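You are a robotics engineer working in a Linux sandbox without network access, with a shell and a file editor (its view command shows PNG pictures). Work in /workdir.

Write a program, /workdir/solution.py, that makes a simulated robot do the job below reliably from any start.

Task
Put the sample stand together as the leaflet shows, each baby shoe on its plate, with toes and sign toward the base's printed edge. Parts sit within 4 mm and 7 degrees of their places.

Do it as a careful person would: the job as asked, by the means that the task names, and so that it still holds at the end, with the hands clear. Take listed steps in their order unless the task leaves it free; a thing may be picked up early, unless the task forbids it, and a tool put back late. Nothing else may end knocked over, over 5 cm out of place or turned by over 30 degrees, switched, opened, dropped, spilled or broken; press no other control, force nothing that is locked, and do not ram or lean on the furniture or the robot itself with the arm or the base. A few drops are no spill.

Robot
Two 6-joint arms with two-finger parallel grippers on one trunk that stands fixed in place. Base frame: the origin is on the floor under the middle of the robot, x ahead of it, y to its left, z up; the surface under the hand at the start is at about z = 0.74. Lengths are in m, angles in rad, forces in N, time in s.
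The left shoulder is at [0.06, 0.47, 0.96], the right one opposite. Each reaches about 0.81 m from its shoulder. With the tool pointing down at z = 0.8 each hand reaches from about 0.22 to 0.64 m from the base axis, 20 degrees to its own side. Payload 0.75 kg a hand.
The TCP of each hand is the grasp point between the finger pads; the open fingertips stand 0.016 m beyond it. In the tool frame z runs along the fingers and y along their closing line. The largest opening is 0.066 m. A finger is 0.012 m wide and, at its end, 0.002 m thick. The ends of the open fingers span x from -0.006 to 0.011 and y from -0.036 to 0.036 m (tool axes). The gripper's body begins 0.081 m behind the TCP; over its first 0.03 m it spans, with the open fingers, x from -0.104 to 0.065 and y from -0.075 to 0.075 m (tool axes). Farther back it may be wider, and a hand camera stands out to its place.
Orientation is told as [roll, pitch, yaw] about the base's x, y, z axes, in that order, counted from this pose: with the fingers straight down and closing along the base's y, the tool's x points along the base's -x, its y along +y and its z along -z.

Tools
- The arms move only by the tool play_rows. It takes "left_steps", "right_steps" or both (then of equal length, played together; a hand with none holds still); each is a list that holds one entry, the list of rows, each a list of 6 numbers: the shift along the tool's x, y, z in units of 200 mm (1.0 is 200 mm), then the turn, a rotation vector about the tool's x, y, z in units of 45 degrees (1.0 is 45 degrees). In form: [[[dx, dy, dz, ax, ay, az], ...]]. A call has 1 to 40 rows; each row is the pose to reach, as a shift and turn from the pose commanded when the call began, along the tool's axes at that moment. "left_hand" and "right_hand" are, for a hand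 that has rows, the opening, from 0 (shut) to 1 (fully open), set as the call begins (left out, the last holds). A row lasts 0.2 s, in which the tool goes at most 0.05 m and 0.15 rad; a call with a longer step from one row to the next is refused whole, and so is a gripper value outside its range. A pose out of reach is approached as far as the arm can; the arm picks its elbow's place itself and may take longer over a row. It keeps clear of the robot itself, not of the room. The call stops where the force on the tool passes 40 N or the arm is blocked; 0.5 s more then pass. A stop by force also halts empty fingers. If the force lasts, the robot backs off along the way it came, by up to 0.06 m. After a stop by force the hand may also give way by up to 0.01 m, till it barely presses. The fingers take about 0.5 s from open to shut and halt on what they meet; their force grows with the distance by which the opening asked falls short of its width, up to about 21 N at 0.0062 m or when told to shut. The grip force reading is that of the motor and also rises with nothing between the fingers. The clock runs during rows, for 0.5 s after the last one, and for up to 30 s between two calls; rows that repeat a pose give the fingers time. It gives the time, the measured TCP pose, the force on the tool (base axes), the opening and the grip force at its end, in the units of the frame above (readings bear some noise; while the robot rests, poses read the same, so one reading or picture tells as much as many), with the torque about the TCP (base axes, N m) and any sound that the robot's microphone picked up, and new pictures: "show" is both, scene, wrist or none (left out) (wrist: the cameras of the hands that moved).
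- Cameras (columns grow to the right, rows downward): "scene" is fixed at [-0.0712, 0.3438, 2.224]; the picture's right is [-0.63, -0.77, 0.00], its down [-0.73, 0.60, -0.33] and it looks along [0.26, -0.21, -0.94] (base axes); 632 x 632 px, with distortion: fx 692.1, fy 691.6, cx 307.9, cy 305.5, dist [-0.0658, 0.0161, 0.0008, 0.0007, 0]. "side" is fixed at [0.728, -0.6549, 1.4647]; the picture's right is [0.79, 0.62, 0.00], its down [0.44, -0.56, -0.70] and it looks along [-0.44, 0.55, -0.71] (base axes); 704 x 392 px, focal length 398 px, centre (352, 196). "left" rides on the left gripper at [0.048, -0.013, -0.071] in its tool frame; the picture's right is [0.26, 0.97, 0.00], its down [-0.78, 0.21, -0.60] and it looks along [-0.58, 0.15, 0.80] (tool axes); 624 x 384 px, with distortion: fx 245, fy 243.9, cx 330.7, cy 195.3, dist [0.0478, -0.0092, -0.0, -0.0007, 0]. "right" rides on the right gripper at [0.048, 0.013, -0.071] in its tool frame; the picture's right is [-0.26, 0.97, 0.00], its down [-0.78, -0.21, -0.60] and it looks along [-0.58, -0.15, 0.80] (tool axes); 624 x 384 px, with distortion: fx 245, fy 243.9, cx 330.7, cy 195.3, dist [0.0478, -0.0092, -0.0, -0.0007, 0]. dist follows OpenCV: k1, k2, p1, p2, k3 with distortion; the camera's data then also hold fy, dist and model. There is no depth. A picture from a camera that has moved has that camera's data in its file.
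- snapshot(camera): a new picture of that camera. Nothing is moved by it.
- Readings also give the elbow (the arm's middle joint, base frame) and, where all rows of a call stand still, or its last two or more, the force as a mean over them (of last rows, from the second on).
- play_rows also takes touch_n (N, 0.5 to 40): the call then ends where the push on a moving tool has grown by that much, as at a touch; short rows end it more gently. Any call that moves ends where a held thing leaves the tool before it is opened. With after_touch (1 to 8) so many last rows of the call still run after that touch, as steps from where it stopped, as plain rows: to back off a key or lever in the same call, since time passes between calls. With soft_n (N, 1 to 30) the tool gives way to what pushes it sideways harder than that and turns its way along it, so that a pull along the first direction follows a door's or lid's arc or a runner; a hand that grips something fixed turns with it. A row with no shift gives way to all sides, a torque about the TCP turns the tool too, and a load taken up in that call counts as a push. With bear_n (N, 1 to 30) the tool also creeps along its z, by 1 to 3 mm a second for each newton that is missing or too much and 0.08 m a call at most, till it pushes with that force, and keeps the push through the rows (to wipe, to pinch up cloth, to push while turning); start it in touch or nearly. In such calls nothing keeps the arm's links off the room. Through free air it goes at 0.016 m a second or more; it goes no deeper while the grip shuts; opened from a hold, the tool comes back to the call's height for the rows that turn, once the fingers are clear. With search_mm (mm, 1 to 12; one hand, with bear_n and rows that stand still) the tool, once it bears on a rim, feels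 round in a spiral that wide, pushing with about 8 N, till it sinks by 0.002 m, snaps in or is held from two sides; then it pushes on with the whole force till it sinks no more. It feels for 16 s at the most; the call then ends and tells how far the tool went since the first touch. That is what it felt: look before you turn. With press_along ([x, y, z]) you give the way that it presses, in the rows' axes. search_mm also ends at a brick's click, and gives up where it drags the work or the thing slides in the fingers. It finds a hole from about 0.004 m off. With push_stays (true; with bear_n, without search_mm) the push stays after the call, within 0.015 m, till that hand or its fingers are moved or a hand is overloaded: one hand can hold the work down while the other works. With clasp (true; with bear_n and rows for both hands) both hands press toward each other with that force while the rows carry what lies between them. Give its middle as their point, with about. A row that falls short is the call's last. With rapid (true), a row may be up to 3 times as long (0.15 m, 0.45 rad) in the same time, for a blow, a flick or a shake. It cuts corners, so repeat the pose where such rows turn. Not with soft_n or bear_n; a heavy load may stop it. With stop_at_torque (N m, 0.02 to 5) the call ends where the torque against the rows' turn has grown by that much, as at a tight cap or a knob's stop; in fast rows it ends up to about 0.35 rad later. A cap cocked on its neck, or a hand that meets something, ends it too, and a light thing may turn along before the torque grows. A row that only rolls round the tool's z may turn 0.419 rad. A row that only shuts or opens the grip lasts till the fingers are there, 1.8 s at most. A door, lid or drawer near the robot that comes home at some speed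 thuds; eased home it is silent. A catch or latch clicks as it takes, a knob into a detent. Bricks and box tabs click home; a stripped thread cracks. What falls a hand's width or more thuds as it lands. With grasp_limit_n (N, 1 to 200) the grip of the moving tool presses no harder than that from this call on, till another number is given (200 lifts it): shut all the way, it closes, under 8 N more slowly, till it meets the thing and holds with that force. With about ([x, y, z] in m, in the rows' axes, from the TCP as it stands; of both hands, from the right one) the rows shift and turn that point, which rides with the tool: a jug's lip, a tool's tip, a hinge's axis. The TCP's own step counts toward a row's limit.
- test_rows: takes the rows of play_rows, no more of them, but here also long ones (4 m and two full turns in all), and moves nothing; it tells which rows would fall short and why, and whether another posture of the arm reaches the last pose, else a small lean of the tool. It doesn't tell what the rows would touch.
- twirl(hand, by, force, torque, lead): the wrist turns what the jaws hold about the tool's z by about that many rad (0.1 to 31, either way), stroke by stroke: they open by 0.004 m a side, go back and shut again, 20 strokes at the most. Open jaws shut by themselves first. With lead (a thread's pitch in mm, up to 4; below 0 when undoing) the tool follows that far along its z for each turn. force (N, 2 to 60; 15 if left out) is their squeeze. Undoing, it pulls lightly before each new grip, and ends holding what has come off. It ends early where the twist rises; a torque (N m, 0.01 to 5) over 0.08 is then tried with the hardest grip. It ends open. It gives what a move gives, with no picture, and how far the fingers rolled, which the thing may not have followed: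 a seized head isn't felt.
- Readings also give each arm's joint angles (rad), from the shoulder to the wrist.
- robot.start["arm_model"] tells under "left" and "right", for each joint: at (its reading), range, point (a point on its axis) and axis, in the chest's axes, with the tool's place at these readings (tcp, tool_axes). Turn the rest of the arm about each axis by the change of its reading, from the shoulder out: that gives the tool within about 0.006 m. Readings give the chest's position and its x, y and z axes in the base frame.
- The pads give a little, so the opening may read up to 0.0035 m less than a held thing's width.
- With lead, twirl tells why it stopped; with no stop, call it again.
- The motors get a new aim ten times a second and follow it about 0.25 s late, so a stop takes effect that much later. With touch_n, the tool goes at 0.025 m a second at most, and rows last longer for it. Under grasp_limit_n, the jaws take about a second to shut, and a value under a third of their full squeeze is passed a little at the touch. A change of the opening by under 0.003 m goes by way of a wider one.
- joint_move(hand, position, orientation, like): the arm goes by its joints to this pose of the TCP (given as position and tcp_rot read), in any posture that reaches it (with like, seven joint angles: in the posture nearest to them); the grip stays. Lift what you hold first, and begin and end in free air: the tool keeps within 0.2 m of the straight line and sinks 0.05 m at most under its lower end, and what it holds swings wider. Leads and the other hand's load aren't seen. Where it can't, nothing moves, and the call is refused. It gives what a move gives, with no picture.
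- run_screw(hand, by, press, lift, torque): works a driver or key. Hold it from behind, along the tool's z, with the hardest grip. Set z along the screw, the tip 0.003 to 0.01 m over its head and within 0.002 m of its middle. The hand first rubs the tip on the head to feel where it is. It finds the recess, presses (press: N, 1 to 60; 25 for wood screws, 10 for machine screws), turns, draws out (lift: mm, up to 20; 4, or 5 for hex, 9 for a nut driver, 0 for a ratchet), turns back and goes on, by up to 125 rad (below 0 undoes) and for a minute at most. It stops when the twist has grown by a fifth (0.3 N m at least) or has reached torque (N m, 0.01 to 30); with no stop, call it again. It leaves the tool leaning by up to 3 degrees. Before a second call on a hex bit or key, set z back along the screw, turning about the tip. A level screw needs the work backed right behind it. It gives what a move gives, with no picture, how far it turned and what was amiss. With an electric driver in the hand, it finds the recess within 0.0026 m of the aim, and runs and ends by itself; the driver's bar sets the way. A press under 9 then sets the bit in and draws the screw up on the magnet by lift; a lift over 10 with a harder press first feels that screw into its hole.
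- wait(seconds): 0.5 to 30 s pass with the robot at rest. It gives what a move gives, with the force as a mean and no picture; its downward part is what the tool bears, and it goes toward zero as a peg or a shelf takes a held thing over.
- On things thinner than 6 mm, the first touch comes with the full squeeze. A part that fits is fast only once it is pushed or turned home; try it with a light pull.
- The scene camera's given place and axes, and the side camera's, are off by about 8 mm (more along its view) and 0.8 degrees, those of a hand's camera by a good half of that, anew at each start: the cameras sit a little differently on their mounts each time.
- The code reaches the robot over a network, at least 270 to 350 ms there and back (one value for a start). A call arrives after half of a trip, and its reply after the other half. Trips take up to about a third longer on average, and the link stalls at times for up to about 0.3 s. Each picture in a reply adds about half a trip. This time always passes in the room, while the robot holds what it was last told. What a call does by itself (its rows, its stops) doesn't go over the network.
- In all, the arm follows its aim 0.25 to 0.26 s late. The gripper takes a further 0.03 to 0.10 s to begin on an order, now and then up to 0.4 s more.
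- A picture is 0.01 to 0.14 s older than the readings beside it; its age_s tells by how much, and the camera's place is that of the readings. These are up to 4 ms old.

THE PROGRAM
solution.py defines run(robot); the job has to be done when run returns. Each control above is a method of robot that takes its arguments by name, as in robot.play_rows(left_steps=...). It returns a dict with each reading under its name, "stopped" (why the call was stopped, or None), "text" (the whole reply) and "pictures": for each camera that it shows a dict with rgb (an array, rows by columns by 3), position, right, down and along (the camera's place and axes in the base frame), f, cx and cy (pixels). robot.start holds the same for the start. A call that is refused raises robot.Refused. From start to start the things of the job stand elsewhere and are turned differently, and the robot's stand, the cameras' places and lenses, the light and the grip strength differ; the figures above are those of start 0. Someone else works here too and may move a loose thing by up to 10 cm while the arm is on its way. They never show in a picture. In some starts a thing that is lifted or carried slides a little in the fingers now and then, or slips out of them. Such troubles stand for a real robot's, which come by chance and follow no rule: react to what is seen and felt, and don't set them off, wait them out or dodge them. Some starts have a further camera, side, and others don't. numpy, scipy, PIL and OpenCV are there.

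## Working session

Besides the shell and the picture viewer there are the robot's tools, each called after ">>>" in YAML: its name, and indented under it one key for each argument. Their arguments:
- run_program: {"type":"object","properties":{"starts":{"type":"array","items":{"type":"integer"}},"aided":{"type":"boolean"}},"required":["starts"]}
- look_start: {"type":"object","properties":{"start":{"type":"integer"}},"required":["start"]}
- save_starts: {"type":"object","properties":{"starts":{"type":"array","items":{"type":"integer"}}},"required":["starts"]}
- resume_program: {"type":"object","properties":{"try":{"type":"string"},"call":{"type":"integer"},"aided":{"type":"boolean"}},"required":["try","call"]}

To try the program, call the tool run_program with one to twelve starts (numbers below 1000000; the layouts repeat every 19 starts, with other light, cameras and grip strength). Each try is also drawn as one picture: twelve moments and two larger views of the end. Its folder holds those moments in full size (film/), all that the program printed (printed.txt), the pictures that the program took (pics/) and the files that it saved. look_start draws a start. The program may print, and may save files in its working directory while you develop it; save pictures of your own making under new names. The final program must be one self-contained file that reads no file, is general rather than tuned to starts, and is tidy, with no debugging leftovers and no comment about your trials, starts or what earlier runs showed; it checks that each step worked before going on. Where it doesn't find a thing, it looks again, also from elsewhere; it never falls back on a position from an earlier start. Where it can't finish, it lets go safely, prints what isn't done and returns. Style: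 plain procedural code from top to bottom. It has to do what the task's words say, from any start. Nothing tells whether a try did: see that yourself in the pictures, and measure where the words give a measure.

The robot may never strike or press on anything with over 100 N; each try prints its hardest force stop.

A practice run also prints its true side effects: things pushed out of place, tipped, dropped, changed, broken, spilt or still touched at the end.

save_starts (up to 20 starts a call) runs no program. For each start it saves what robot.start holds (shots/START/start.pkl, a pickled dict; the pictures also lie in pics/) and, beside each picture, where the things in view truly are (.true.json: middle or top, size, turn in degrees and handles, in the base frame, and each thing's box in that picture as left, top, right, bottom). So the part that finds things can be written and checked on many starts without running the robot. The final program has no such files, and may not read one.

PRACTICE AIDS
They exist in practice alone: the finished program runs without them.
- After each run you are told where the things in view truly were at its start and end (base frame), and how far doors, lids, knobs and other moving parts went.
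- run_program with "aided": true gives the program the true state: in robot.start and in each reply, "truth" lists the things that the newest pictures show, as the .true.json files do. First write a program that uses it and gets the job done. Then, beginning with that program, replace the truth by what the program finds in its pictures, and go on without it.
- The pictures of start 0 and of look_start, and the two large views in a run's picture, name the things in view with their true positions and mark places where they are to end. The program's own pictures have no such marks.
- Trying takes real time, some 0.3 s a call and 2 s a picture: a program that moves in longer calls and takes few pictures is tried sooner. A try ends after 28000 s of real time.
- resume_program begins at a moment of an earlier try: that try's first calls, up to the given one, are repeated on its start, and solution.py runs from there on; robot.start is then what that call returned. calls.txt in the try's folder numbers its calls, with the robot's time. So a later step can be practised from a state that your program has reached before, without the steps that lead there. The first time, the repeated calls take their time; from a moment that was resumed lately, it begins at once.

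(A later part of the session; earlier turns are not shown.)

```bash
cd /workdir; sed -n 1,290p runs/017_start16/trace.txt | cut -c1-210
```

```text
#27 base 0.64 1/0; leaflet 0.84 17/-1; sign 0.46 5/0; block 0.00 3/0; yellow shoe 0.44 1/1; pink shoe 0.50 1/-0; blue shoe 0.48 1/1; low plate 0.62 1/-0; middle plate 0.61 1/1; high plate 0.59 2/1; long post 0.
#27 pick left hand short post grip (0,0,39)p20s0.0
  #28 look w35.9 | short post True 0.83/1 [-0.6  2.  -0.2] y1.8 t0
  #29 look w35.9 | short post True 0.87/1 [-0.3  1.8 -0.2] y1.3 t0
  #30 look w35.9 | short post True 0.86/1 [-0.2  1.7 -0.1] y1.2 t0
  #36 hold w14.8 | short post True 0.89/0 [0.1 2.2 0. ] y0.6 t0 | base None [-0.2  1.2 -0.3] y0.0 t0
#36 set_in left hand short post 0
  #38 hold w14.7 | short post True 0.82/0 [-0.3  1.  -0.4] y1.0 t1 | base True 0.78/5 [-0.2  1.6 -0.3] y0.0 t0
  #39 hold w14.7 | short post True 0.79/1 [-0.2  0.9 -0.9] y-0.2 t9 | base True 0.77/0 [-0.2  1.6 -0.2] y0.0 t0
  #40 hold w14.7 | short post True 0.78/1 [-1.   0.5 -1.1] y-0.1 t9 | base True 0.78/1 [-0.3  1.5 -0.2] y0.0 t0
    #43 at [-5.8  5.7  0.2 -1.7 -2.2 18.6] aim-at [ 0.5 -0.1 -0.5]
    #44 at [-5.8  5.8 -0.4  0.4  0.1 15.3] aim-at [ 1.  -0.8  1.3]
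    #45 at [-5.8  5.7 -0.   0.5 -0.1 14.7] aim-at [ 0.5 -0.  -0.2]
    #46 at [-0.  -0.1 -0.4  0.3  0.4 11.3] aim-at [-0.4  0.3 -0.3]
    #47 at [ 0.1 -0.  -0.2  0.1  0.2  5.9] aim-at [-0.1  0.1 -0.6]
    #48 at [-0.  -0.2 -0.3  0.2  0.2  0.4] aim-at [-0.2  0.  -0.5]
    #49 at [-0.1 -0.2  0.2  0.3  0.5  0.2] aim-at [-0.5  0.2 -2.2]
  #50 hold w14.7 | short post True 0.70/0 [ 0.3  0.8 -0.2] y0.3 t0 | base True 0.67/2 [-0.2  1.6 -0.2] y0.0 t0
  #52 look w35.9 | short post True 0.83/0 [-0.7  0.9 -0.5] y0.6 t0 | base True 0.75/1 [-0.2  1.7 -0.2] y0.0 t0
   seated [ 0.  0.  0. -0.  0.  0.]
#52 pick left hand medium post grip (0,0,69)p20s0.0
  #53 look w35.9 | medium post True 0.78/2 [-0.5  2.3 -0.4] y0.7 t0
  #54 look w35.9 | medium post True 0.89/0 [-0.5  2.5 -0.3] y0.2 t0
  #55 look w35.9 | medium post True 0.81/1 [-0.5  2.3  0.1] y0.3 t0
  #61 hold MOVED[ 0.6 -0.8 -0.2  1.1  1.2  0.3] w14.8 | medium post True 0.81/4 [-0.7  1.6  0.3] y0.2 t1 | base None [-0.3  1.8 -0.2] y0.0 t0
#61 set_in left hand medium post 2
  #63 hold w14.7 | medium post True 0.64/8 [-1.1  2.5  0.2] y0.0 t1 | base True 0.81/1 [-0.3  1.8 -0.2] y0.0 t0
  #64 hold MOVED[ 0.5  0.3  0.  -0.5  1.2 -2.9] w14.7 | medium post True 0.73/2 [-1.8  2.  -2.2] y-0.4 t8 | base True 0.76/1 [-0.3  1.8 -0.2] y0.0 t0
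  #65 hold w14.7 | medium post True 0.79/1 [-2.5  1.9 -2.4] y-0.3 t7 | base True 0.74/2 [-0.4  1.8 -0.2] y0.0 t0
    #67 at [-5.8  6.  -0.2 -2.3 -2.1 17.3] aim-at [ 0.3 -0.3  0.7]
    #68 at [-6.1  5.9 -0.3  0.2 -0.7 17.5] aim-at [ 1.2 -0.7 -0.9]
    #69 at [-5.8  5.8 -0.   0.5 -0.5 17.4] aim-at [ 0.8  0.1 -2.9]
    #70 at [ 0.  -0.1 -0.1  0.5 -0.2 15.5] aim-at [ 0.2  0.3 -4.5]
    #71 at [ 0.  -0.3  0.   0.6 -0.3 15. ] aim-at [ 0.3  0.2 -5.5]
  #72 hold MOVED[ 0.4 -0.1 -0.   0.1  0.4  1.9] w14.7 | medium post True 0.78/0 [-1.5  1.4 -0.8] y-0.0 t0 | base True 0.72/2 [-0.4  1.8 -0.2] y0.0 t0
  #74 hold MOVED[-1.  -0.2  0.2  0.2 -1.3  0.1] w14.7 | medium post True 0.72/1 [-1.8  1.8 -0.7] y-0.4 t8 | base True 0.80/0 [-0.4  1.7 -0.2] y0.0 t0
  #75 hold w14.7 | medium post True 0.73/0 [-1.2  2.  -0.7] y-0.4 t8 | base True 0.79/0 [-0.4  1.7 -0.2] y0.0 t0
    #77 at [ 5.6 -5.8  0.   2.6  2.  18.2] aim-at [ 0.   0.2 -0.2]
    #78 at [ 5.8 -5.9 -0.1 -0.3 -1.1 17.9] aim-at [-0.5  1.2 -1.4]
    #79 at [ 5.8 -5.9 -0.2 -0.2 -0.6 15.3] aim-at [-0.4  0.7 -0.8]
    #80 at [ 0.   0.3 -0.  -0.4 -0.4 10.4] aim-at [ 0.4 -0.   0.6]
    #81 at [-0.2  0.3 -0.2 -0.4 -0.7  4. ] aim-at [ 0.4 -0.   0.4]
    #82 at [-0.3 -0.   0.3 -0.3 -0.5  0.1] aim-at [-0.  -0.3 -2.1]
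    #83 at [-0.3 -0.1  0.4 -0.1 -0.6  0.1] aim-at [ 0.1 -0.3 -2.1]
  #84 hold w14.7 | medium post True 0.70/0 [-1.8  2.  -0.6] y0.4 t1 | base True 0.87/0 [-0.4  1.7 -0.2] y0.0 t0
  #86 look w35.5 | medium post True 0.75/0 [-0.9  1.8 -0.6] y0.6 t0 | base True 0.75/1 [-0.4  1.7 -0.2] y0.0 t0
   seated [ 0. -0. -0.  0.  0.  0.]
#86 pick left hand long post grip (0,0,99)p20s0.0
  #87 look w35.5 | long post True 0.86/1 [0.1 1.6 0.3] y1.2 t0
  #88 look w35.5 | long post True 0.86/1 [0.1 1.6 0.3] y1.4 t0
  #89 look w35.5 | long post True 0.89/0 [0.1 1.6 0.3] y1.4 t0
  #94 hold w15.1 | long post True 0.86/0 [-0.   2.3 -0. ] y0.4 t0 | base None [-0.3  1.7 -0.2] y0.0 t0 [rack 0.30/5]
#94 set_in left hand long post 0
  #95 hold w15.0 | long post True 0.75/2 [ 0.1  0.6 -0.1] y-0.1 t0 | base True 0.80/1 [-0.2  1.9 -0.2] y0.0 t0
  #96 hold w15.0 | long post True 0.70/0 [0.4 1.4 1.1] y-0.3 t8 | base True 0.85/1 [-0.2  1.9 -0.2] y0.0 t0
  #97 hold w15.0 | long post True 0.66/0 [0.2 1.7 0.4] y0.0 t8 | base True 0.84/0 [-0.2  1.8 -0.2] y0.0 t0
    #103 at [-5.5  5.5 -0.2 -1.3 -0.1 19.6] aim-at [-1.2 -0.  -1.7]
    #104 at [-5.7  5.7 -0.1  0.3  0.3 16.4] aim-at [ 0.8 -0.9  0.1]
    #105 at [-5.6  5.8 -0.   0.1  0.3 14.3] aim-at [ 0.4 -0.1  0.2]
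    #106 at [ 0.1  0.1  0.1 -0.1  0.  11.9] aim-at [ 0.1  0.  -0.9]
    #107 at [ 0.1 -0.  -0.1  0.1  0.2  7. ] aim-at [-0.1 -0.  -1.1]
    #108 at [-0.  -0.1 -0.   0.1  0.1  2. ] aim-at [-0.2 -0.  -1. ]
    #109 at [ 0.1 -0.2  0.2  1.1  0.7  1.8] aim-at [-0.6  0.7 -3.8]
  #110 hold w15.0 | long post True 0.72/3 [0.1 0.9 0.7] y0.1 t1 | base True 0.84/1 [-0.1  1.8 -0.2] y0.0 t0
  #112 look w35.8 | long post True 0.84/0 [-0.   1.4 -0.3] y0.2 t0 | base True 0.87/1 [-0.1  1.9 -0.2] y0.0 t0
   seated [ 0.  0.  0. -0.  0.  0.]
#112 pick left hand sign post grip (0,0,100)p30s0.0
  #113 look w35.8 | sign post True 0.65/1 [-0.5  2.1  0.2] y0.7 t0
  #114 look w35.8 | sign post True 0.66/1 [-0.4  2.1  0.2] y0.6 t0
  #115 look w35.8 | sign post True 0.72/2 [-0.2  2.1  0.3] y0.6 t0
  #119 hold w15.0 | sign post True 0.72/1 [-0.2  2.   0.7] y0.1 t0 | base None [ 0.1  1.9 -0.2] y0.0 t0
#119 set_in left hand sign post 0
  #120 hold w15.0 | sign post True 0.65/0 [-0.3  1.6  0.8] y0.6 t1 | base True 0.77/0 [ 0.1  1.9 -0.2] y0.0 t0
  #121 hold w15.0 | sign post True 0.69/0 [0.  1.6 0.8] y0.9 t8 | base True 0.72/0 [ 0.3  2.  -0.2] y0.1 t0
  #122 hold w15.0 | sign post True 0.70/0 [0.6 1.6 1.6] y0.6 t8 | base True 0.71/0 [ 0.4  2.  -0.1] y0.1 t0
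    #125 at [-5.4  5.3 -0.2 -0.3  0.1 18.4] aim-at [-1.1  0.7 -0.6]
    #126 at [-5.7  5.8 -0.1  0.3  0.1 16. ] aim-at [ 1.1 -0.6  0.5]
    #127 at [-5.6  5.8 -0.2  0.1  0.1 14.6] aim-at [ 0.6 -0.1 -0.1]
    #128 at [ 0.1  0.1 -0.1  0.2  0.2 10.5] aim-at [-0.1  0.3  0.5]
    #129 at [ 0.2 -0.2 -0.   0.2  0.1  4.8] aim-at [ 0.3 -0.2 -0.3]
    #130 at [ 0.1 -0.4  0.1  0.9  0.9  1.9] aim-at [-0.7  0.2 -3.1]
    #131 at [ 0.2 -0.5  0.4  1.5  1.5  1.8] aim-at [-1.1  0.6 -3.8]
  #132 hold w15.0 | sign post True 0.73/3 [0.1 1.4 0.5] y0.8 t0 | base True 0.83/0 [ 0.4  2.  -0.1] y0.1 t0
  #134 look w36.2 | sign post True 0.64/1 [ 0.5  0.1 -0.8] y0.0 t0 | base True 0.74/0 [ 0.4  2.  -0.1] y0.1 t0
   seated [ 0.  0.  0.  0. -0. -0.]
#134 pick left hand low plate grip (0,-12,16)p0s0.0
  #135 look w66.0 | low plate True 0.65/2 [0.8 2.  0.4] y0.3 t0
  #136 look w66.0 | low plate True 0.64/1 [0.7 1.8 0.4] y0.2 t0
  #137 look w66.0 | low plate True 0.64/1 [0.7 1.8 0.4] y0.2 t0
  #141 hold MOVED[ 0.1  1.4 -0.7 -0.6 -0.2  0.4] w51.8 | low plate True 0.87/8 [ 0.4  2.1 -0.5] y-0.2 t0 | base None [ 0.6  1.6 -0.2] y0.0 t0
#141 set_in left hand low plate 0
  #142 hold w51.8 | low plate True 0.67/2 [0.3 2.2 0.5] y0.0 t2 | base True 0.81/0 [ 0.6  1.6 -0.2] y0.0 t0
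  #143 hold w51.8 | low plate True 0.69/1 [1.4 2.  0.3] y-0.2 t9 | base None [ 0.6  1.7 -0.2] y0.0 t0
  #144 hold w51.8 | low plate True 0.71/1 [1.1 2.2 0.4] y-0.3 t10 | base True 0.90/0 [ 0.6  1.7 -0.2] y0.0 t0
    #150 at [ 5.6 -5.5 -0.1 -2.8 -2.9 14.7] aim-at [-0.7  0.5 -1.7]
    #151 at [ 5.1 -5.  -0.1  0.8  0.8 15.5] aim-at [-2.2  2.5 -4.1]
    #152 at [ 5.4 -5.5  0.1  2.6  0.7 11.2] aim-at [-1.9  0.2 -1.8]
    #153 at [-0.  -0.   0.   0.7  0.1  7.1] aim-at [ 0.  -0.7 -1.1]
    #154 at [-0.1  0.1 -0.   0.4 -0.1  2.3] aim-at [-0.1 -0.4 -1.3]
    #155 at [-0.2  0.2 -0.1 -1.  -1.5  1.6] aim-at [-1.3  1.  -3.7]
  #156 hold w51.8 | low plate True 0.74/0 [1.3 1.6 1.3] y-0.2 t2 | base True 0.85/0 [ 0.7  1.7 -0.2] y0.0 t0
  #158 look w65.9 | low plate True 0.80/12 [1.7 1.9 2.3] y-0.2 t0 | base True 0.76/0 [ 0.7  1.7 -0.2] y0.0 t0
   seated [-0.   0.  -0.2 -0.  -0.  -0. ]
#158 pick left hand middle plate grip (0,-12,16)p20s0.0
  #160 look w65.9 | middle plate True 0.73/4 [0.1 1.6 0.5] y1.1 t0
  #161 look w65.9 | middle plate True 0.72/1 [0.2 1.7 0.5] y1.1 t0
  #162 look w65.9 | middle plate True 0.69/1 [0.2 1.6 0.5] y1.1 t0
  #167 hold w52.0 | middle plate True 0.73/2 [-0.7  1.6  0.2] y-0.1 t1 | base None [ 0.7  1.6 -0.2] y0.0 t0
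#167 set_in left hand middle plate 0
  #168 hold w52.0 | middle plate True 0.67/1 [ 0.5  1.2 -1. ] y-0.2 t0 | base True 0.80/0 [ 0.7  1.7 -0.1] y0.0 t0
  #169 hold w52.0 | middle plate True 0.68/0 [ 0.   2.3 -1.2] y-0.3 t8 | base None [ 0.7  1.7 -0.1] y0.0 t0
  #170 hold w52.0 | middle plate True 0.74/0 [ 0.3  1.5 -0.4] y-0.4 t8 | base None [ 0.7  1.7 -0.1] y0.0 t0
    #172 at [ 6.1 -6.1 -0.1 -0.3 -0.8 11.1] aim-at [ 1.1 -1.8  2. ]
    #173 at [ 5.8 -5.6  0.3  5.6  4.9 10.3] aim-at [ 0.1 -1.   1.2]
    #174 at [ 5.6 -5.5 -0.   3.9  3.8 10.4] aim-at [-0.2  0.1 -0.9]
    #175 at [ 0.4 -0.3 -0.1  2.1  1.5  3.9] aim-at [ 1.3 -2.   2.2]
    #176 at [-0.2  0.3 -0.1  0.8  0.1  0.2] aim-at [ 0.2 -0.9 -2.2]
    #177 at [-0.1  0.2 -0.1 -0.6 -0.4  0.4] aim-at [-0.3  0.6 -2.4]
  #178 hold w52.0 | middle plate True 0.83/0 [ 0.   2.3 -0.6] y-0.2 t0 | base None [ 0.7  1.7 -0.1] y0.0 t0
  #180 look w66.1 | middle plate True 0.84/1 [ 0.7  2.  -0.6] y0.0 t0 | base True 0.77/0 [ 0.7  1.7 -0.1] y0.0 t0
   seated [ 0. -0. -0.  0. -0. -0.]
#180 pick left hand high plate grip (0,-12,16)p-10s0.0
  #181 look w66.1 | high plate False 0.01/0 [ 47.2 -57.6   0.6] y1.1 t0
!! high plate: the high plate isn't seen where it was
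#181 recover high plate
#181 find_again high plate
  #182 look w66.1 | high plate False 0.01/0 [ 47.3 -57.7   0.6] y1.1 t0
  #184 look w66.1 | high plate False 0.01/0 [ 47.2 -57.5   0.6] y1.1 t0
   found True 0.47 [0.4 2.2 0.6] y0.0 t0
#184 pick left hand high plate grip (0,-12,16)p-30s0.0
  #185 look w66.1 | high plate True 0.56/3 [0.2 2.1 0.7] y0.2 t0
  #186 look w66.1 | high plate True 0.59/1 [0.2 2.1 0.7] y0.3 t0
  #187 look w66.1 | high plate True 0.61/0 [0.2 2.1 0.8] y0.2 t0
  #191 hold w51.5 | high plate True 0.79/4 [-0.2  1.8  0.1] y0.3 t1 | base None [ 0.5  1.9 -0.1] y0.0 t0
#191 set_in left hand high plate 0
  #193 hold w51.5 | high plate True 0.64/1 [-0.1  1.4 -1.1] y0.5 t1 | base None [ 0.5  1.8 -0.1] y0.0 t0
  #194 hold w51.5 | high plate True 0.76/1 [ 0.2  1.1 -0.1] y-0.1 t7 | base None [ 0.5  1.8 -0. ] y0.0 t0
  #195 hold w51.5 | high plate True 0.78/1 [ 0.4  1.2 -0.3] y-0.2 t7 | base None [0.5 1.8 0. ] y0.0 t0
    #201 at [-5.9  6.  -0.2  2.3  2.  14.4] aim-at [-0.1 -0.2 -1.4]
    #202 at [-5.9  5.7 -0.2 -5.3 -5.3 12.2] aim-at [ 0.7 -0.6 -0.7]
    #203 at [-5.9  5.7 -0.1 -5.3 -5.5 11.5] aim-at [-0.2  0.1 -2.1]
    #204 at [-0.   0.   0.   0.8  0.4  6.6] aim-at [ 0.3 -0.9 -0.6]
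    #205 at [ 0.1  0.  -0.   0.2  0.1  2.3] aim-at [ 0.1 -0.2 -1.7]
    #206 at [-0.2  0.2  0.1  0.4 -0.8  1. ] aim-at [-0.8 -0.4 -3. ]
    #207 at [-0.1  0.3 -0.1 -1.3 -0.9  0.8] aim-at [-0.8  1.3 -2.8]
  #208 hold w51.5 | high plate True 0.79/1 [ 0.2  2.1 -1.6] y-0.1 t2 | base None [0.5 1.8 0. ] y0.0 t0
  #210 look w66.1 | high plate True 0.76/5 [ 0.3  1.5 -0.3] y0.2 t0 | base None [0.5 1.8 0. ] y0.0 t0
   seated [ 0.  -0.   0.2  0.  -0.  -0. ]
#210 pick right hand blue shoe grip (0,-26,32)p10s0.0
  #213 look w66.0 | blue shoe True 0.51/2 [ 0.9  1.4 -0.3] y0.8 t0 [yellow shoe 0.22/0]
  #214 look w66.0 | blue shoe True 0.51/2 [ 1.   1.5 -0.3] y0.7 t0 [yellow shoe 0.21/0]
  #215 look w66.0 | blue shoe True 0.44/1 [ 1.   1.5 -0.3] y0.7 t0
  #219 hold w44.2 | blue shoe True 0.44/1 [ 0.5  1.7 -0.9] y0.3 t0 | high plate None [ 0.2  1.2 -0.6] y0.2 t0
#219 set_in right hand blue shoe 0
  #220 hold w44.2 | blue shoe True 0.47/0 [0.9 1.2 0.1] y-0.3 t0 | high plate None [ 0.2  1.2 -0.6] y0.2 t0
  #221 hold w44.2 | blue shoe True 0.48/1 [ 1.1  1.9 -0.1] y0.0 t0 | high plate None [ 0.3  1.2 -0.6] y0.2 t0
  #222 hold w44.2 | blue shoe True 0.49/0 [ 1.   1.8 -0.4] y0.1 t0 | high plate None [ 0.3  1.2 -0.6] y0.2 t0
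    #228 at [-0.1 -0.1 -0.   0.6 -0.9  0.8] aim-at [-0.8 -0.4 -2.8]
  #230 look w65.7 | blue shoe True 0.55/2 [0.6 2.1 1.7] y0.2 t0 | high plate None [ 0.3  1.3 -0.6] y0.2 t0
   seated [-1.5  0.3 -0.  -0.1 -0.7  2.9]
#230 pick right hand pink shoe grip (0,-26,32)p-40s0.0
  #231 look w65.7 | pink shoe True 0.60/1 [ 1.8 -0.3 -0.1] y-0.3 t0
  #232 look w65.7 | pink shoe True 0.61/0 [ 1.7 -0.4 -0. ] y-0.3 t0
  #233 look w65.7 | pink shoe True 0.60/1 [ 1.7 -0.6 -0.1] y-0.3 t0
  #239 hold MOVED[ 1.8 -0.1 -0.4 -0.4  3.4 -3.8] w45.6 | pink shoe True 0.52/2 [ 4.3 -0.2 -3.5] y-0.6 t1 | middle plate None [0.1 2.4 0.2] y-0.3 t0
#239 set_in right hand pink shoe 0
  #241 hold MOVED[-2.4  0.1  0.2 -0.2 -3.1  3.1] w45.6 | pink shoe True 0.53/1 [-0.1  1.6  0.1] y-0.1 t0 | middle plate None [0.1 2.4 0.2] y-0.3 t0
  #242 hold w45.6 | pink shoe True 0.56/1 [0.9 1.1 0.6] y0.2 t2 | middle plate None [0.1 2.4 0.3] y-0.3 t0
  #243 hold w45.6 | pink shoe True 0.42/0 [1.4 1.1 0.9] y-0.2 t2 | middle plate None [0.1 2.4 0.3] y-0.3 t0 [low plate 0.28/1]
    #249 at [-0.8  0.   0.6  0.3 -1.5  0.9] aim-at [-1.1 -0.5 -3.2]
  #251 look w65.7 | pink shoe True 0.50/2 [ 2.2  1.9 -0.3] y-0.3 t0 | middle plate None [0.1 1.3 0.3] y-1.3 t0
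   seated [-2.2  1.1  0.   0.1 -1.6 -0. ]
#251 pick right hand yellow shoe grip (0,-26,32)p30s0.0
  #252 look w65.7 | yellow shoe True 0.60/2 [ 0.8  1.5 -0.1] y1.3 t0 [base 0.25/0]
  #253 look w65.7 | yellow shoe True 0.58/1 [ 0.9  1.6 -0.1] y1.2 t0
  #254 look w65.7 | yellow shoe True 0.51/0 [ 0.9  1.6 -0.1] y1.1 t0
  #260 hold MOVED[ 0.4  0.3  0.2 -1.2  0.5  0.2] w44.1 | yellow shoe True 0.60/1 [ 0.7  2.6 -0.6] y1.4 t0 | low plate None [0.3 1.8 0. ] y0.2 t0 [base 0.24/0]
#260 put right hand yellow shoe [489.3  11.8 740. ]
  #261 hold MOVED[-1.2  0.  -0.3  0.2  4.3 -5. ] w42.3 | yellow shoe True 0.46/2 [3.6 5.  4.2] y-0.2 t3 | low plate None [0.1 1.7 0. ] y0.2 t0
  #262 hold w42.3 | yellow shoe True 0.45/0 [2.9 4.3 3.2] y-0.3 t2 | low plate None [0.1 1.6 0. ] y0.2 t0
    #264 at [  -0.1   -0.1   72.5 -169.3 -190.9  -63.1] aim-at [-1.1 -1.4 -4.3]
  #266 look w66.0 | yellow shoe True 0.58/1 [ 2.1  4.2 -0.1] y-0.1 t0
#266 pick left hand yellow shoe grip (0,-26,32)p30s0.0
  #268 look w66.1 | yellow shoe True 0.47/2 [ 2.   4.8 -0.2] y-0.0 t0
  #269 look w66.1 | yellow shoe True 0.43/0 [ 2.   4.7 -0.1] y0.0 t0
  #270 look w66.1 | yellow shoe True 0.48/7 [ 1.8  4.2 -0. ] y0.2 t0
  #277 hold MOVED[ 2.6 -0.  -0.3  0.3  1.1  5.3] w44.5 | yellow shoe True 0.45/1 [2.1 4.  3.1] y-0.5 t1 | low plate None [-0.   1.6 -0. ] y0.2 t0
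#277 set_in left hand yellow shoe 0
  #278 hold w44.5 | yellow shoe True 0.43/0 [2.2 2.1 2.5] y-0.9 t2 | low plate None [-0.   1.6 -0. ] y0.2 t0
  #279 hold w44.5 | yellow shoe True 0.44/0 [3.  1.8 2. ] y-0.9 t2 | low plate None [-0.   1.6 -0. ] y0.2 t0
  #280 hold w44.5 | yellow shoe True 0.45/0 [2.6 2.5 2.8] y-0.8 t1 | low plate None [-0.1  1.6 -0. ] y0.2 t0
    #284 at [-0.1  0.3  0.3 -0.2 -0.3  2.5] aim-at [-0.2 -0.1 -4.6]
  #286 look w66.0 | yellow shoe True 0.53/2 [1.3 1.2 1.9] y0.8 t0 | low plate None [-0.1  2.6 -0. ] y0.2 t0
   seated [-0.7 -1.4  1.6 -0.6 -0.4  2.5]
#286 pick right hand sign grip (20,-0,52)p40s0.0
  #288 look w30.2 | sign True 0.39/6 [ 1.3  0.4 -4. ] y0.1 t0 [base 0.24/3]
  #289 look w30.2 | sign True 0.39/3 [ 1.4  0.4 -3.9] y-0.0 t0 [base 0.01/0]
  #290 look w30.2 | sign True 0.33/3 [ 1.4  0.5 -3.8] y-0.0 t0
  #295 hold MOVED[  1.    2.6   0.2 -13.5   1.3  -8. ] w3.9 | sign True 0.39/2 [  5.7  12.4 -10.8] y-0.2 t1 | sign post None [ 0.2  2.1 -0.3] y2.3 t0 [base 0.23/15]
#295 set_in right hand sign 0
  #296 hold w3.9 | sign True 0.53/0 [  0.6  13.7 -10.9] y-0.0 t3 | sign post True 0.67/3 [ 0.2  2.1 -0.4] y1.5 t0
  #297 hold w3.9 | sign True 0.57/1 [ -2.1  14.3 -10.5] y0.3 t12 | sign post True 0.80/3 [ 0.1  2.  -0.4] y1.0 t0
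  #298 hold w3.9 | sign True 0.54/0 [ -1.1  14.1 -10.1] y-0.2 t12 | sign post True 0.69/1 [ 0.1  2.  -0.3] y0.8 t0
    #302 at [-10.3  -0.6  -0.1   1.7  -1.1   8.3] aim-at [0.2 1.  2.4]
    #303 at [-10.2  -0.1  -0.2   0.6   8.7  10.1] aim-at [-0.1  0.6 -0.7]
    #304 at [-10.5   0.   -0.2  -0.5   6.9   3.3] aim-at [ 0.5 -0.5  4.3]
    #305 at [0.1 0.1 0.1 0.6 0.5 3.8] aim-at [-0.4  0.7  0.3]
    #306 at [ 0.2  0.9 -0.3 -2.3  0.4  2.4] aim-at [-0.  -1.2 -3.8]
    #307 at [ 0.2  0.4 -0.2 -0.7  1.   2.8] aim-at [-0.6 -0.3 -4.6]
  #308 hold w3.9 | sign True 0.60/1 [ 1.7 15.  -9.9] y0.7 t2 | sign post False 0.25/2 [ 3.1  0.  -0.3] y0.9 t2 [sign post 0.25/2]
  #310 look w29.8 | sign False 0.11/6 [37.7 20.  49.1] y-9.3 t85 | sign post None [-2.9  1.  -0.4] y0.9 t2 [pink shoe 0.09/2]
  #311 look w29.8 | sign False 0.06/6 [37.7 20.  49.2] y-9.3 t85 | sign post False 0.22/8 [-2.9  1.1 -0.3] y0.9 t2 [base 0.10/0] [sign post 0.22/8]
  #312 look w29.8 | sign False 0.05/7 [37.7 20.  49.2] y-9.3 t85 | sign post False 0.24/7 [-2.9  1.1 -0.3] y0.9 t2 [base 0.08/5] [sign post 0.24/7]
!! sign: the sign isn't seen where it was
#312 recover sign
#312 find_again base
  #315 look w66.0 | sign None [37.7 20.1 49.4] y-9.3 t85 | sign post None [-2.8  1.1 -0.3] y0.9 t2 [high plate 0.22/0]
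  #316 look w66.0 | sign None [37.7 20.  49.3] y-9.3 t85 | sign post None [-2.9  1.  -0.4] y0.9 t2 [blue shoe 0.17/2] [middle plate 0.24/0]
   found True 0.70 [ 0.2  0.4 -0.1] y-0.1 t0
#316 find_again sign
  #317 look w66.0 | sign None - [pink shoe 0.16/6] [blue shoe 0.22/4] [middle plate 0.22/0] [high plate 0.17/0] [sign post 0.11/1]
  #318 look w66.0 | sign None - [sign post 0.20/2]
  #319 look w66.0 | sign None - [middle plate 0.13/0]
  #320 look w66.0 | sign None - [blue shoe 0.19/0] [middle plate 0.19/1]
  #321 look w66.0 | sign None - [pink shoe 0.05/0] [blue shoe 0.00/0] [high plate 0.00/0] [sign post 0.32/5]
  #322 look w66.0 | sign None - [pink shoe 0.10/1] [middle plate 0.23/0] [sign post 0.34/7]
  #323 look w66.0 | sign None - [blue shoe 0.22/2] [sign post 0.17/0]
  #324 look w66.0 | sign None -
  #326 look w29.8 | sign None -
  #327 look w29.8 | sign None - [base 0.09/1]
  #328 look w29.8 | sign None - [base 0.16/0] [pink shoe 0.20/1] [sign post 0.19/8]
  #330 look w66.0 | sign None -
  #331 look w66.0 | sign None - [blue shoe 0.17/3] [sign post 0.18/4]
  #332 look w66.0 | sign None -
  #334 look w66.0 | sign None -
  #335 look w66.0 | sign None -
  #337 look w29.8 | sign None -
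  #338 look w29.8 | sign None -
  #339 look w29.8 | sign None - [sign post 0.24/4]
  #340 look w29.8 | sign None - [middle plate 0.19/0] [long post 0.29/7] [sign post 0.17/5]
  #341 look w29.8 | sign None -
   found False 0.38 -
!! sign: the sign can't be found
#341 recover sign
#341 find_again sign
  #344 look w66.0 | sign None - [high plate 0.07/1]
  #346 look w66.0 | sign None - [pink shoe 0.02/0] [middle plate 0.16/7]
  #347 look w66.0 | sign None - [blue shoe 0.17/1] [sign post 0.25/5]
  #348 look w66.0 | sign None -
  #349 look w66.0 | sign None - [blue shoe 0.21/3] [low plate 0.29/1] [sign post 0.24/10]
  #350 look w66.0 | sign None - [blue shoe 0.17/1] [middle plate 0.28/0] [high plate 0.19/1]
  #351 look w66.0 | sign None - [high plate 0.18/2]
  #352 look w66.0 | sign None - [low plate 0.26/2]
  #354 look w29.8 | sign None - [base 0.16/1] [pink shoe 0.19/0] [sign post 0.09/1]
  #355 look w29.8 | sign None - [blue shoe 0.19/0]
  #356 look w29.8 | sign None - [base 0.20/1] [pink shoe 0.21/1]
  #358 look w66.0 | sign None -
  #359 look w66.0 | sign None - [low plate 0.05/0] [middle plate 0.10/0] [high plate 0.14/1]
  #360 look w66.0 | sign None -
  #362 look w66.0 | sign None -
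  #363 look w66.0 | sign None -
  #365 look w29.8 | sign None -
  #366 look w29.8 | sign None -
  #367 look w29.8 | sign None - [base 0.17/0] [pink shoe 0.14/7] [sign post 0.21/1]
  #368 look w29.8 | sign None -
  #369 look w29.8 | sign None -
   found False 0.38 -
!! sign: the sign can't be found
#369 recover sign
#369 find_again sign
  #371 look w66.0 | sign None - [pink shoe 0.20/8] [middle plate 0.18/0] [sign post 0.30/19]
  #373 look w66.0 | sign None - [pink shoe 0.00/0] [blue shoe 0.17/0] [high plate 0.06/0]
  #374 look w66.0 | sign None -
  #375 look w66.0 | sign None - [pink shoe 0.17/1] [middle plate 0.19/0] [high plate 0.14/0] [sign post 0.29/1]
  #376 look w66.0 | sign None - [pink shoe 0.22/6] [blue shoe 0.07/0] [middle plate 0.16/1] [high plate 0.14/0]
  #377 look w66.0 | sign None - [high plate 0.17/2]
  #378 look w66.0 | sign None -
  #379 look w66.0 | sign None - [high plate 0.29/3] [sign post 0.32/6]
  #381 look w29.8 | sign None - [pink shoe 0.08/0] [blue shoe 0.17/0] [sign post 0.25/6]
  #382 look w29.8 | sign None -
  #383 look w29.8 | sign None - [pink shoe 0.15/0] [high plate 0.25/0] [sign post 0.14/0]
  #385 look w66.0 | sign None -
  #386 look w66.0 | sign None -
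  #387 look w66.0 | sign None -
  #389 look w66.0 | sign None -
  #390 look w66.0 | sign None -
  #392 look w29.8 | sign None -
  #393 look w29.8 | sign None -
  #394 look w29.8 | sign None -
  #395 look w29.8 | sign None - [blue shoe 0.20/0]
```

```bash
cd /workdir; cat src/d_vision.py
```

```text
# ---------------------------------------------------------------- pictures

# Colours as ranges of log(red / green), log(blue / green) and log(green), all against white.
COLOURS = {"white": ((-0.02, 0.025), (-0.03, 0.022), (-0.25, 0.5)),
           "paper": ((-0.02, 0.025), (-0.03, 0.022), (-0.3, 0.5)),
           "wood": ((0.15, 0.3), (-0.4, -0.17), (-1.2, -0.1)),
           "plate": ((0.03, 0.11), (0.12, 0.28), (-1.6, -0.55)),
           "black": ((-0.04, 0.035), (-0.03, 0.09), (-2.6, -1.15)),
           "slate": ((-0.08, -0.02), (0.05, 0.13), (-1.4, -0.75)),
           "sign": ((0.05, 0.2), (0.24, 0.6), (-1.1, -0.1)),
           "yellow": ((0.04, 0.15), (-0.9, -0.33), (-1.4, 0.2)),
           "pink": ((0.15, 0.8), (0.02, 0.35), (-1.6, 0.1)),
           "blue": ((-0.25, -0.11), (0.07, 0.22), (-1.1, 0.2))}
COLOUR_FADE = (0.035, 0.05, 0.35)
COARSE, GAMMA = 4, 2.2
PEDESTAL = np.array([[(-0.4, -0.64, TABLE), (0.21, 0.64, 0.86)]])


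def add_camera(name, picture, arm):
    axes, _, back = np.linalg.svd(np.c_[picture["right"], picture["down"], picture["along"]])
    place = pose(axes @ back, picture["position"])
    if arm:
        camera = add_node(name, arm, inverse(where(arm)) @ place, spread(0.009, (0.005, 0.005, 0.008)))
    else:
        camera = add_node(name, None, place, spread(0.012, (0.007, 0.007, 0.015)))
    camera.focal = np.array([picture["f"], picture.get("fy", picture["f"])])
    camera.centre = np.array([picture["cx"], picture["cy"]])
    camera.bend = np.array(picture.get("dist", np.zeros(5)), float)
    camera.size = np.array(picture["rgb"].shape[1::-1])
    camera.white = np.percentile(picture["rgb"].reshape(-1, 3), 80, axis=0)
    grid = np.stack(np.meshgrid(*[np.arange(0, n, COARSE) + (COARSE - 1) / 2 for n in camera.size]), -1)
    flat = cv2.undistortPoints(((grid - camera.centre) / camera.focal).reshape(-1, 1, 2), np.eye(3), camera.bend)
    camera.rays, camera.grid = unit(np.c_[flat[:, 0], np.ones(len(flat))]), grid.shape[:2]
    WORLD.cameras[name] = camera
    return camera


def project(camera, points):
    depth = np.maximum(points[..., 2], 1e-4)
    x, y = points[..., 0] / depth, points[..., 1] / depth
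    k1, k2, p1, p2, k3 = camera.bend
    r2 = np.minimum(x * x + y * y, 3.0)
    gain = 1 + r2 * (k1 + r2 * (k2 + r2 * k3))
    bent = [x * gain + 2 * p1 * x * y + p2 * (r2 + 2 * x * x), y * gain + p1 * (r2 + 2 * y * y) + 2 * p2 * x * y]
    return np.clip(np.stack(bent, -1), -9, 9) * camera.focal + camera.centre


def in_frame(camera, points, border=3):
    pixels = project(camera, points)
    return (points[..., 2] > 0.02) & (pixels > border).all(-1) & (pixels < camera.size - 1 - border).all(-1)


def sample(image, pixels):
    pixels = pixels.astype(np.float32)
    return cv2.remap(image, pixels[..., 0], pixels[..., 1], cv2.INTER_LINEAR, borderMode=cv2.BORDER_REPLICATE)


def enter_solid(planes, eye, rays, grow=0.0):
    """How far along each ray a convex solid begins; infinite where it is missed."""
    closing = rays @ planes[:, :3].T
    reach = (grow - planes[:, :3] @ eye - planes[:, 3]) / np.where(np.abs(closing) < 1e-12, 1e-12, closing)
    enter, leave = np.where(closing < 0, reach, -9).max(-1), np.where(closing >= 0, reach, 9).min(-1)
    return np.where((enter < leave) & (leave > 0), enter, np.inf)


def enter_boxes(boxes, eye, rays, grow=0.0):
    ends = (boxes + [[-grow], [grow]] - eye)[:, :, None] / np.where(np.abs(rays) < 1e-12, 1e-12, rays)
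    enter, leave = ends.min(1).max(-1), ends.max(1).min(-1)
    return np.where((enter < leave) & (leave > 0), enter, np.inf).min(0)


def behind_fingers(camera_in_hand, width, rays, grow):
    hit = np.zeros(rays.shape[:-1], bool)
    for side in (1, -1):
        frame = shift(y=-width / 2) @ np.diag([1, side, 1, 1]) @ camera_in_hand
        for planes in FINGER.planes:
            hit |= enter_solid(planes, frame[:3, 3], rays @ frame[:3, :3].T, grow) < 9
    return hit


def arm_balls(side, q):
    """Centres and radii of balls that cover an arm behind its fingers."""
    frames = links(side, q)
    shoulder, elbow, wrist, tcp = [frames[j][..., :3, 3] for j in (1, 2, 3, 6)]
    centres = [shoulder + (elbow - shoulder) * t for t in np.linspace(0, 1, 6)]
    centres += [elbow + (wrist - elbow) * t for t in np.linspace(0.15, 1, 7)]
    centres += [tcp + frames[6][..., :3, :3] @ p for p in np.array(
        [(0, 0, -0.15), (0, 0.04, -0.105), (0, -0.04, -0.105), (-0.07, 0, -0.115), (0.045, 0, -0.09)])]
    return np.stack(centres, -2), np.array([0.065] * 6 + [0.05] * 7 + [0.045, 0.04, 0.04, 0.045, 0.03])


def to_mask(camera, hit):
    coarse = cv2.dilate(hit.reshape(camera.grid).astype(np.uint8), np.ones((2, 2)), anchor=(0, 0))
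    return cv2.resize(coarse.astype(np.float32), None, fx=COARSE, fy=COARSE)[:camera.size[1], :camera.size[0]]


def make_view(camera, picture):
    """A picture with what is needed to use it later, and a mask of the robot in it."""
    eye = where(camera)
    rays = camera.rays @ eye[:3, :3].T
    hit = (enter_boxes(PEDESTAL, eye[:3, 3], rays, 0.005) < 9) & (camera.parent is None)
    for arm in WORLD.arms.values():
        own = camera.parent is arm
        if own or np.linalg.norm(relative(camera, arm)[:3, 3]) < 1.6:
            hit |= behind_fingers(relative(camera, arm), arm.width, camera.rays, 0.0007 if own else 0.006)
        if not own:
            centres, radii = arm_balls(arm.side, arm.q + joint_error(arm))
            along = rays @ (centres - eye[:3, 3]).T
            hit |= ((along > 0) & (np.sum((centres - eye[:3, 3]) ** 2, 1) - along**2 < radii**2)).any(1)
    return Bag(camera=camera, rgb=picture["rgb"], q=camera.parent.q if camera.parent else None,
               hidden=to_mask(camera, hit), eye=eye)


def view_pose(view):
    arm = view.camera.parent
    if arm is None or np.all(view.q == arm.q):
        return where(view.camera)
    return forward(arm.side, view.q + arm.error[:6]) @ view.camera.local


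def smooth(view):
    """The picture in linear light, where a blurred edge is steepest at its true place."""
    if getattr(WORLD, "smoothed", (None,))[0] is not view:
        WORLD.smoothed = view, cv2.GaussianBlur(view.rgb.astype(np.float32) ** GAMMA, (0, 0), 0.7)
    return WORLD.smoothed[1]


def likeness(rgb, camera, colour):
    """From 0 to 1: how well these pixels fit a colour."""
    level = np.log((rgb + 8) / (camera.white.astype(np.float32) + 8))
    out = 1
    for value, (low, high), fade in zip((level[..., 0] - level[..., 1], level[..., 2] - level[..., 1], level[..., 1]),
                                        COLOURS[colour], COLOUR_FADE):
        out = out * np.clip(1 - np.maximum(low - value, value - high) / fade, 0, 1)
    return out


# ---------------------------------------------------------------- fitting outlines

FINE = 0.5


def pixel_lines(camera, placed, points, directions, outward):
    """Edge points in a picture: pixel, outward normal, and how a twist moves them along it."""
    pixels = project(camera, apply(placed, points))
    slope = np.stack([project(camera, apply(placed, points + axis * 1e-5)) - pixels for axis in (X, Y, Z)], -1) / 1e-5
    along = (slope @ directions[..., None])[..., 0]
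    normals = unit(np.c_[along[:, 1], -along[:, 0]])
    normals *= np.where(np.sum((slope @ outward[..., None])[..., 0] * normals, 1) < 0, -1, 1)[:, None]
    pull = (normals[:, None] @ slope)[:, 0]
    return Bag(points=points, pixels=pixels, normals=normals, pull=np.c_[np.cross(points, pull), pull],
               scale=np.linalg.norm(pull, axis=1), length=np.linalg.norm(along, axis=1))


def outline(view, shape, placed, blockers):
    """The edges of a shape that should show, at a pose in the camera; None if hardly any do."""
    edges, eye = shape.edges, inverse(placed)[:3, 3]
    first, second = [np.sum(edges[:, k:k + 3] * (eye - edges[:, :3]), 1) > 0 for k in (6, 9)]
    keep = second if shape.rimmed else (first != second) | (first & (edges[:, 12] > 0))
    keep = keep & in_frame(view.camera, apply(placed, edges[:, :3]))
    edges, outer = edges[keep], (first != second)[keep]
    if len(edges) < 6:
        return None
    points, rays = edges[:, :3], edges[:, :3] - eye
    outward = unit(np.cross(edges[:, 3:6], rays))
    side = edges[:, 6:9] if shape.rimmed else edges[:, 6:9] + edges[:, 9:12]
    outward *= np.where(np.sum((np.cross(Z, np.cross(outward, Z)) if shape.rimmed else outward) * side, 1) < 0, -1, 1)[:, None]
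    keep = sample(view.hidden, project(view.camera, apply(placed, points))[None])[0] < 0.01
    keep &= np.abs(np.sum(unit(rays) * edges[:, 3:6], 1)) < 0.96
    if not shape.rimmed:
        enter = np.min([enter_solid(p, eye, rays + outward * 0.0004 * outer[:, None]) for p in shape.planes], 0)
        keep &= np.where(edges[:, 12] > 0, enter > 0.995, enter > 9)
        outer = outer & (enter > 9)
    for boxes, frame in blockers:
        frame = inverse(frame) @ placed
        keep &= enter_boxes(boxes, apply(frame, eye[None])[0], rays @ frame[:3, :3].T, 0.001) > 1
    if keep.sum() < 6:
        return None
    lines = pixel_lines(view.camera, placed, points[keep], edges[keep, 3:6], outward[keep])
    lines.outer, lines.polar, lines.colour, lines.slack = outer[keep], -1 if shape.rimmed else 0, shape.colour, shape.slack
    gaps = np.linalg.norm(lines.pixels[:, None] - lines.pixels, axis=2)
    lines.weight = 1 / np.exp(-(gaps / 3) ** 2).sum(1)
    return lines


def edge_profiles(view, lines, reach):
    """Along each line's normal: the strength of the edge, and how much it looks like the thing's."""
    steps = np.arange(-reach - 4, reach + 4.01, FINE)
    pixels = lines.pixels[:, None] + lines.normals[:, None] * steps[:, None]
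    beside = lines.normals[:, None, ::-1] * (1.2, -1.2)
    light = sum(sample(smooth(view), pixels + k * beside) for k in (-1, 0, 1)) / 3
    rgb = light ** (1 / GAMMA)
    change = (rgb[:, 10:-6] - rgb[:, 6:-10]) / (rgb[:, 8:-8].mean(2, keepdims=True) * 0.5 + 0.25 * view.camera.white.mean())
    slope = np.linalg.norm(light[:, 10:-6] - light[:, 6:-10], axis=2)
    if lines.polar:
        strength = np.maximum(lines.polar * change.mean(2), 0)
    else:
        strength = np.sqrt((change**2).mean(2) + 3 * change.var(2))
    hidden = cv2.dilate(sample(view.hidden, pixels), np.ones((1, 5)))[:, 8:-8] > 0.3
    hidden |= ((pixels < 1) | (pixels > view.camera.size - 2)).any(2)[:, 8:-8]
    strength[hidden] = 0
    like = likeness(rgb, view.camera, lines.colour)
    contrast = np.clip(like[:, 3:-13] - 0.7 * like[:, 13:-3], 0, 1)
    peak = strength / (cv2.dilate(strength, np.ones((1, 7))) + 1e-6)
    worth = np.where(lines.outer[:, None] | bool(lines.polar), 0.3 + 0.7 * contrast, 0.3)
    return (strength, slope), np.where(hidden, 0.12, worth * peak**2 * strength**2 / (strength**2 + 0.06**2))


def search_twist(lines, score, mean, cov):
    """The twist, near mean, that lays the most lines on edges: random trials that close in."""
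    middle, rows = score.shape[1] // 2, np.arange(len(score))
    prior, root, centre = np.linalg.inv(cov), np.linalg.cholesky(cov) * 1.3, mean
    for _ in range(9):
        trials = centre + RANDOM.standard_normal((500, 6)) @ root.T
        trials[0] = centre
        moved = trials @ lines.pull.T
        blur = max(0.6, 0.3 * np.sqrt(moved.var(0).mean())) / FINE
        soft = cv2.GaussianBlur(cv2.dilate(score, np.ones((1, 2 * int(blur * 0.7) + 1))), (int(blur * 2.5) * 2 + 1, 1), blur * 0.7)
        index = np.clip(np.rint(moved / FINE).astype(int) + middle, 0, score.shape[1] - 1)
        total = soft[rows, index] @ lines.weight - 0.15 * np.sum((trials - mean) @ prior * (trials - mean), 1)
        best = trials[np.argsort(-total)[:30]]
        centre = best[:10].mean(0)
        root = np.linalg.cholesky(np.cov(best.T) + 0.1 * root @ root.T)
    return centre


def nearest_edges(edges, score, expected, gate):
    """For each line: the offset of the best edge near the expected one, and its score."""
    strength, slope = edges
    steps = (np.arange(score.shape[1]) - score.shape[1] // 2) * FINE
    peaks = (strength >= cv2.dilate(strength, np.ones((1, 5)))) & (strength > 0.025)
    peaks[:, :2] = peaks[:, -2:] = False
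    worth = np.where(peaks, score, 0) * np.exp(-0.5 * ((steps - expected[:, None]) / gate[:, None]) ** 2)
    rows, best = np.arange(len(score))[:, None], worth.argmax(1)[:, None]
    around = np.clip(best + np.arange(-4, 5), 0, len(steps) - 1)
    mass = np.maximum(slope[rows, around] - 0.6 * slope[rows, around[:, 2:7]].max(1, keepdims=True), 1e-9)
    mass *= np.array([0.3, 1, 1, 1, 1, 1, 1, 1, 0.3])
    offset = np.sum(mass * steps[around], 1) / mass.sum(1)
    return offset, worth[rows, best][:, 0] * (strength[rows, around[:, 2:7]].min(1) > 0)


def fit_lines(view, lines_at, cov):
    """Fit edges to a picture. lines_at(twist) gives them; cov is the doubt about that twist."""
    twist, prior = np.zeros(6), np.linalg.inv(cov)
    for stage in range(4):
        lines = lines_at(twist)
        if lines is None:
            return None
        wide = np.sqrt(np.sum(lines.pull @ cov * lines.pull, 1)).mean()
        reach = int(np.clip(3 * wide / (1, 5, 20, 40)[stage], 4, 60))
        edges, score = edge_profiles(view, lines, reach)
        step = np.zeros(6)
        if stage == 0 and wide > 0.7:
            twist = search_twist(lines, score, twist, cov)
            continue
        noise = np.hypot(0.3, lines.slack * lines.scale)
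        # A last unknown takes up edges that all look a little too far out or in.
        pull = np.c_[lines.pull, noise * (lines.outer | bool(lines.polar))]
        for gate in (3.0, 2.5, 2.0) if stage == 1 else (2.0, 2.0):
            offset, worth = nearest_edges(edges, score, lines.pull @ step[:6], gate * noise + 0.3)
            miss = (offset - pull[:, :len(step)] @ step) / noise
            weight = lines.weight * np.minimum(worth * 2.5, 1) / (1 + (miss / 2) ** 2) / noise**2 * 0.4
            total = pull.T @ (pull * weight[:, None]) + np.diag(np.r_[np.zeros(6), 1.5])
            total[:6, :6] += prior
            step = np.linalg.solve(total, pull.T @ (weight * offset) - np.r_[prior @ twist, 0])
        twist = to_twist(from_twist(twist) @ from_twist(step))
    full = np.where(lines.outer | bool(lines.polar), 1, 0.3) * lines.weight
    return Bag(twist=twist, cov=np.linalg.inv(total)[:6, :6], size=full.sum(), lines=lines, worth=worth,
               support=worth @ lines.weight / full.sum(), surprise=twist @ prior @ twist)


def blockers_of(thing, eye):
    return [(t.shape.boxes, inverse(eye) @ where(t)) for t in WORLD.things.values() if t is not thing and t.known]


def fit_shape(view, shape, placed, cov, blockers):
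    return fit_lines(view, lambda twist: outline(view, shape, placed @ from_twist(twist), blockers), cov)


def take_in(h, cov, fit):
    """Kalman update from a fit that began with the doubt cov."""
    gain = np.linalg.solve(cov, h @ WORLD.cov).T
    correct(gain @ fit.twist)
    WORLD.cov = WORLD.cov - gain @ (cov - fit.cov) @ gain.T
    WORLD.cov = (WORLD.cov + WORLD.cov.T) / 2


def track(view, thing):
    """Measure a thing in a view. True if it is there, False if not, None if the view can't tell."""
    camera = view.camera
    h, placed = sensitivity(thing, camera), relative(thing, camera)
    cov = h @ WORLD.cov @ h.T + np.diag(spread(0.002, thing.shape.slack) ** 2)
    fit = fit_shape(view, thing.shape, placed, cov, blockers_of(thing, where(camera)))
    thing.fit = fit
    if fit is None or fit.size < 8:
        return None
    if fit.support < NEEDED_SUPPORT[thing.shape.colour] or fit.surprise > 45:
        return False if fit.size > 16 else None
    take_in(h, cov, fit)
    return True


NEEDED_SUPPORT = dict(white=0.25, paper=0.15, wood=0.4, plate=0.3, black=0.35, slate=0.3, sign=0.3, yellow=0.25, pink=0.25, blue=0.25)


def finger_lines(camera, width, twist):
    points, directions, outward = [], [], []
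    for (a, b, out), count in zip(FINGER_EDGES, (14, 16, 4)):
        for side in ((1, 1, 1), (1, -1, 1)):
            points += list((np.linspace(a, b, count) + width / 2 * Y) * side)
            directions += [unit(np.subtract(b, a)) * side] * count
            outward += [out * side] * count
    placed = inverse(camera.local) @ from_twist(twist)
    keep = in_frame(camera, apply(placed, np.array(points)))
    lines = pixel_lines(camera, placed, *[np.array(a)[keep] for a in (points, directions, outward)])
    lines.outer, lines.weight = np.ones(keep.sum(), bool), np.ones(keep.sum())
    lines.polar, lines.colour, lines.slack = 1, "black", 0.00005
    return lines


def track_fingers(arm, picture):
    """Measure the empty fingers: that tells how the camera sits on the hand."""
    camera = arm.camera
    view = Bag(camera=camera, rgb=picture["rgb"], hidden=np.zeros(picture["rgb"].shape[:2], np.float32))
    h = sensitivity(arm, camera)
    cov = h @ WORLD.cov @ h.T + np.diag(spread(0.002, 0.0002) ** 2)
    fit = fit_lines(view, lambda twist: finger_lines(camera, arm.width, twist), cov)
    if fit.support > 0.35:
        take_in(h, cov, fit)
    return fit.support > 0.35


def balance_white(view, base):
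    """Take the base's top as the camera's white."""
    grid = np.array([(x, y, BASE_TOP) for x in np.linspace(-0.135, 0.135, 14) for y in np.linspace(-0.05, 0.09, 8)])
    points = apply(inverse(view_pose(view)) @ where(base), grid)
    pixels = project(view.camera, points[in_frame(view.camera, points)])[None]
    if pixels.shape[1] > 40:
        rgb = sample(view.rgb, pixels)[0][sample(view.hidden, pixels)[0] < 0.01]
        if len(rgb) > 40:
            view.camera.whites = getattr(view.camera, "whites", []) + [np.median(rgb, 0)]
            view.camera.white = np.median(view.camera.whites, 0)
```

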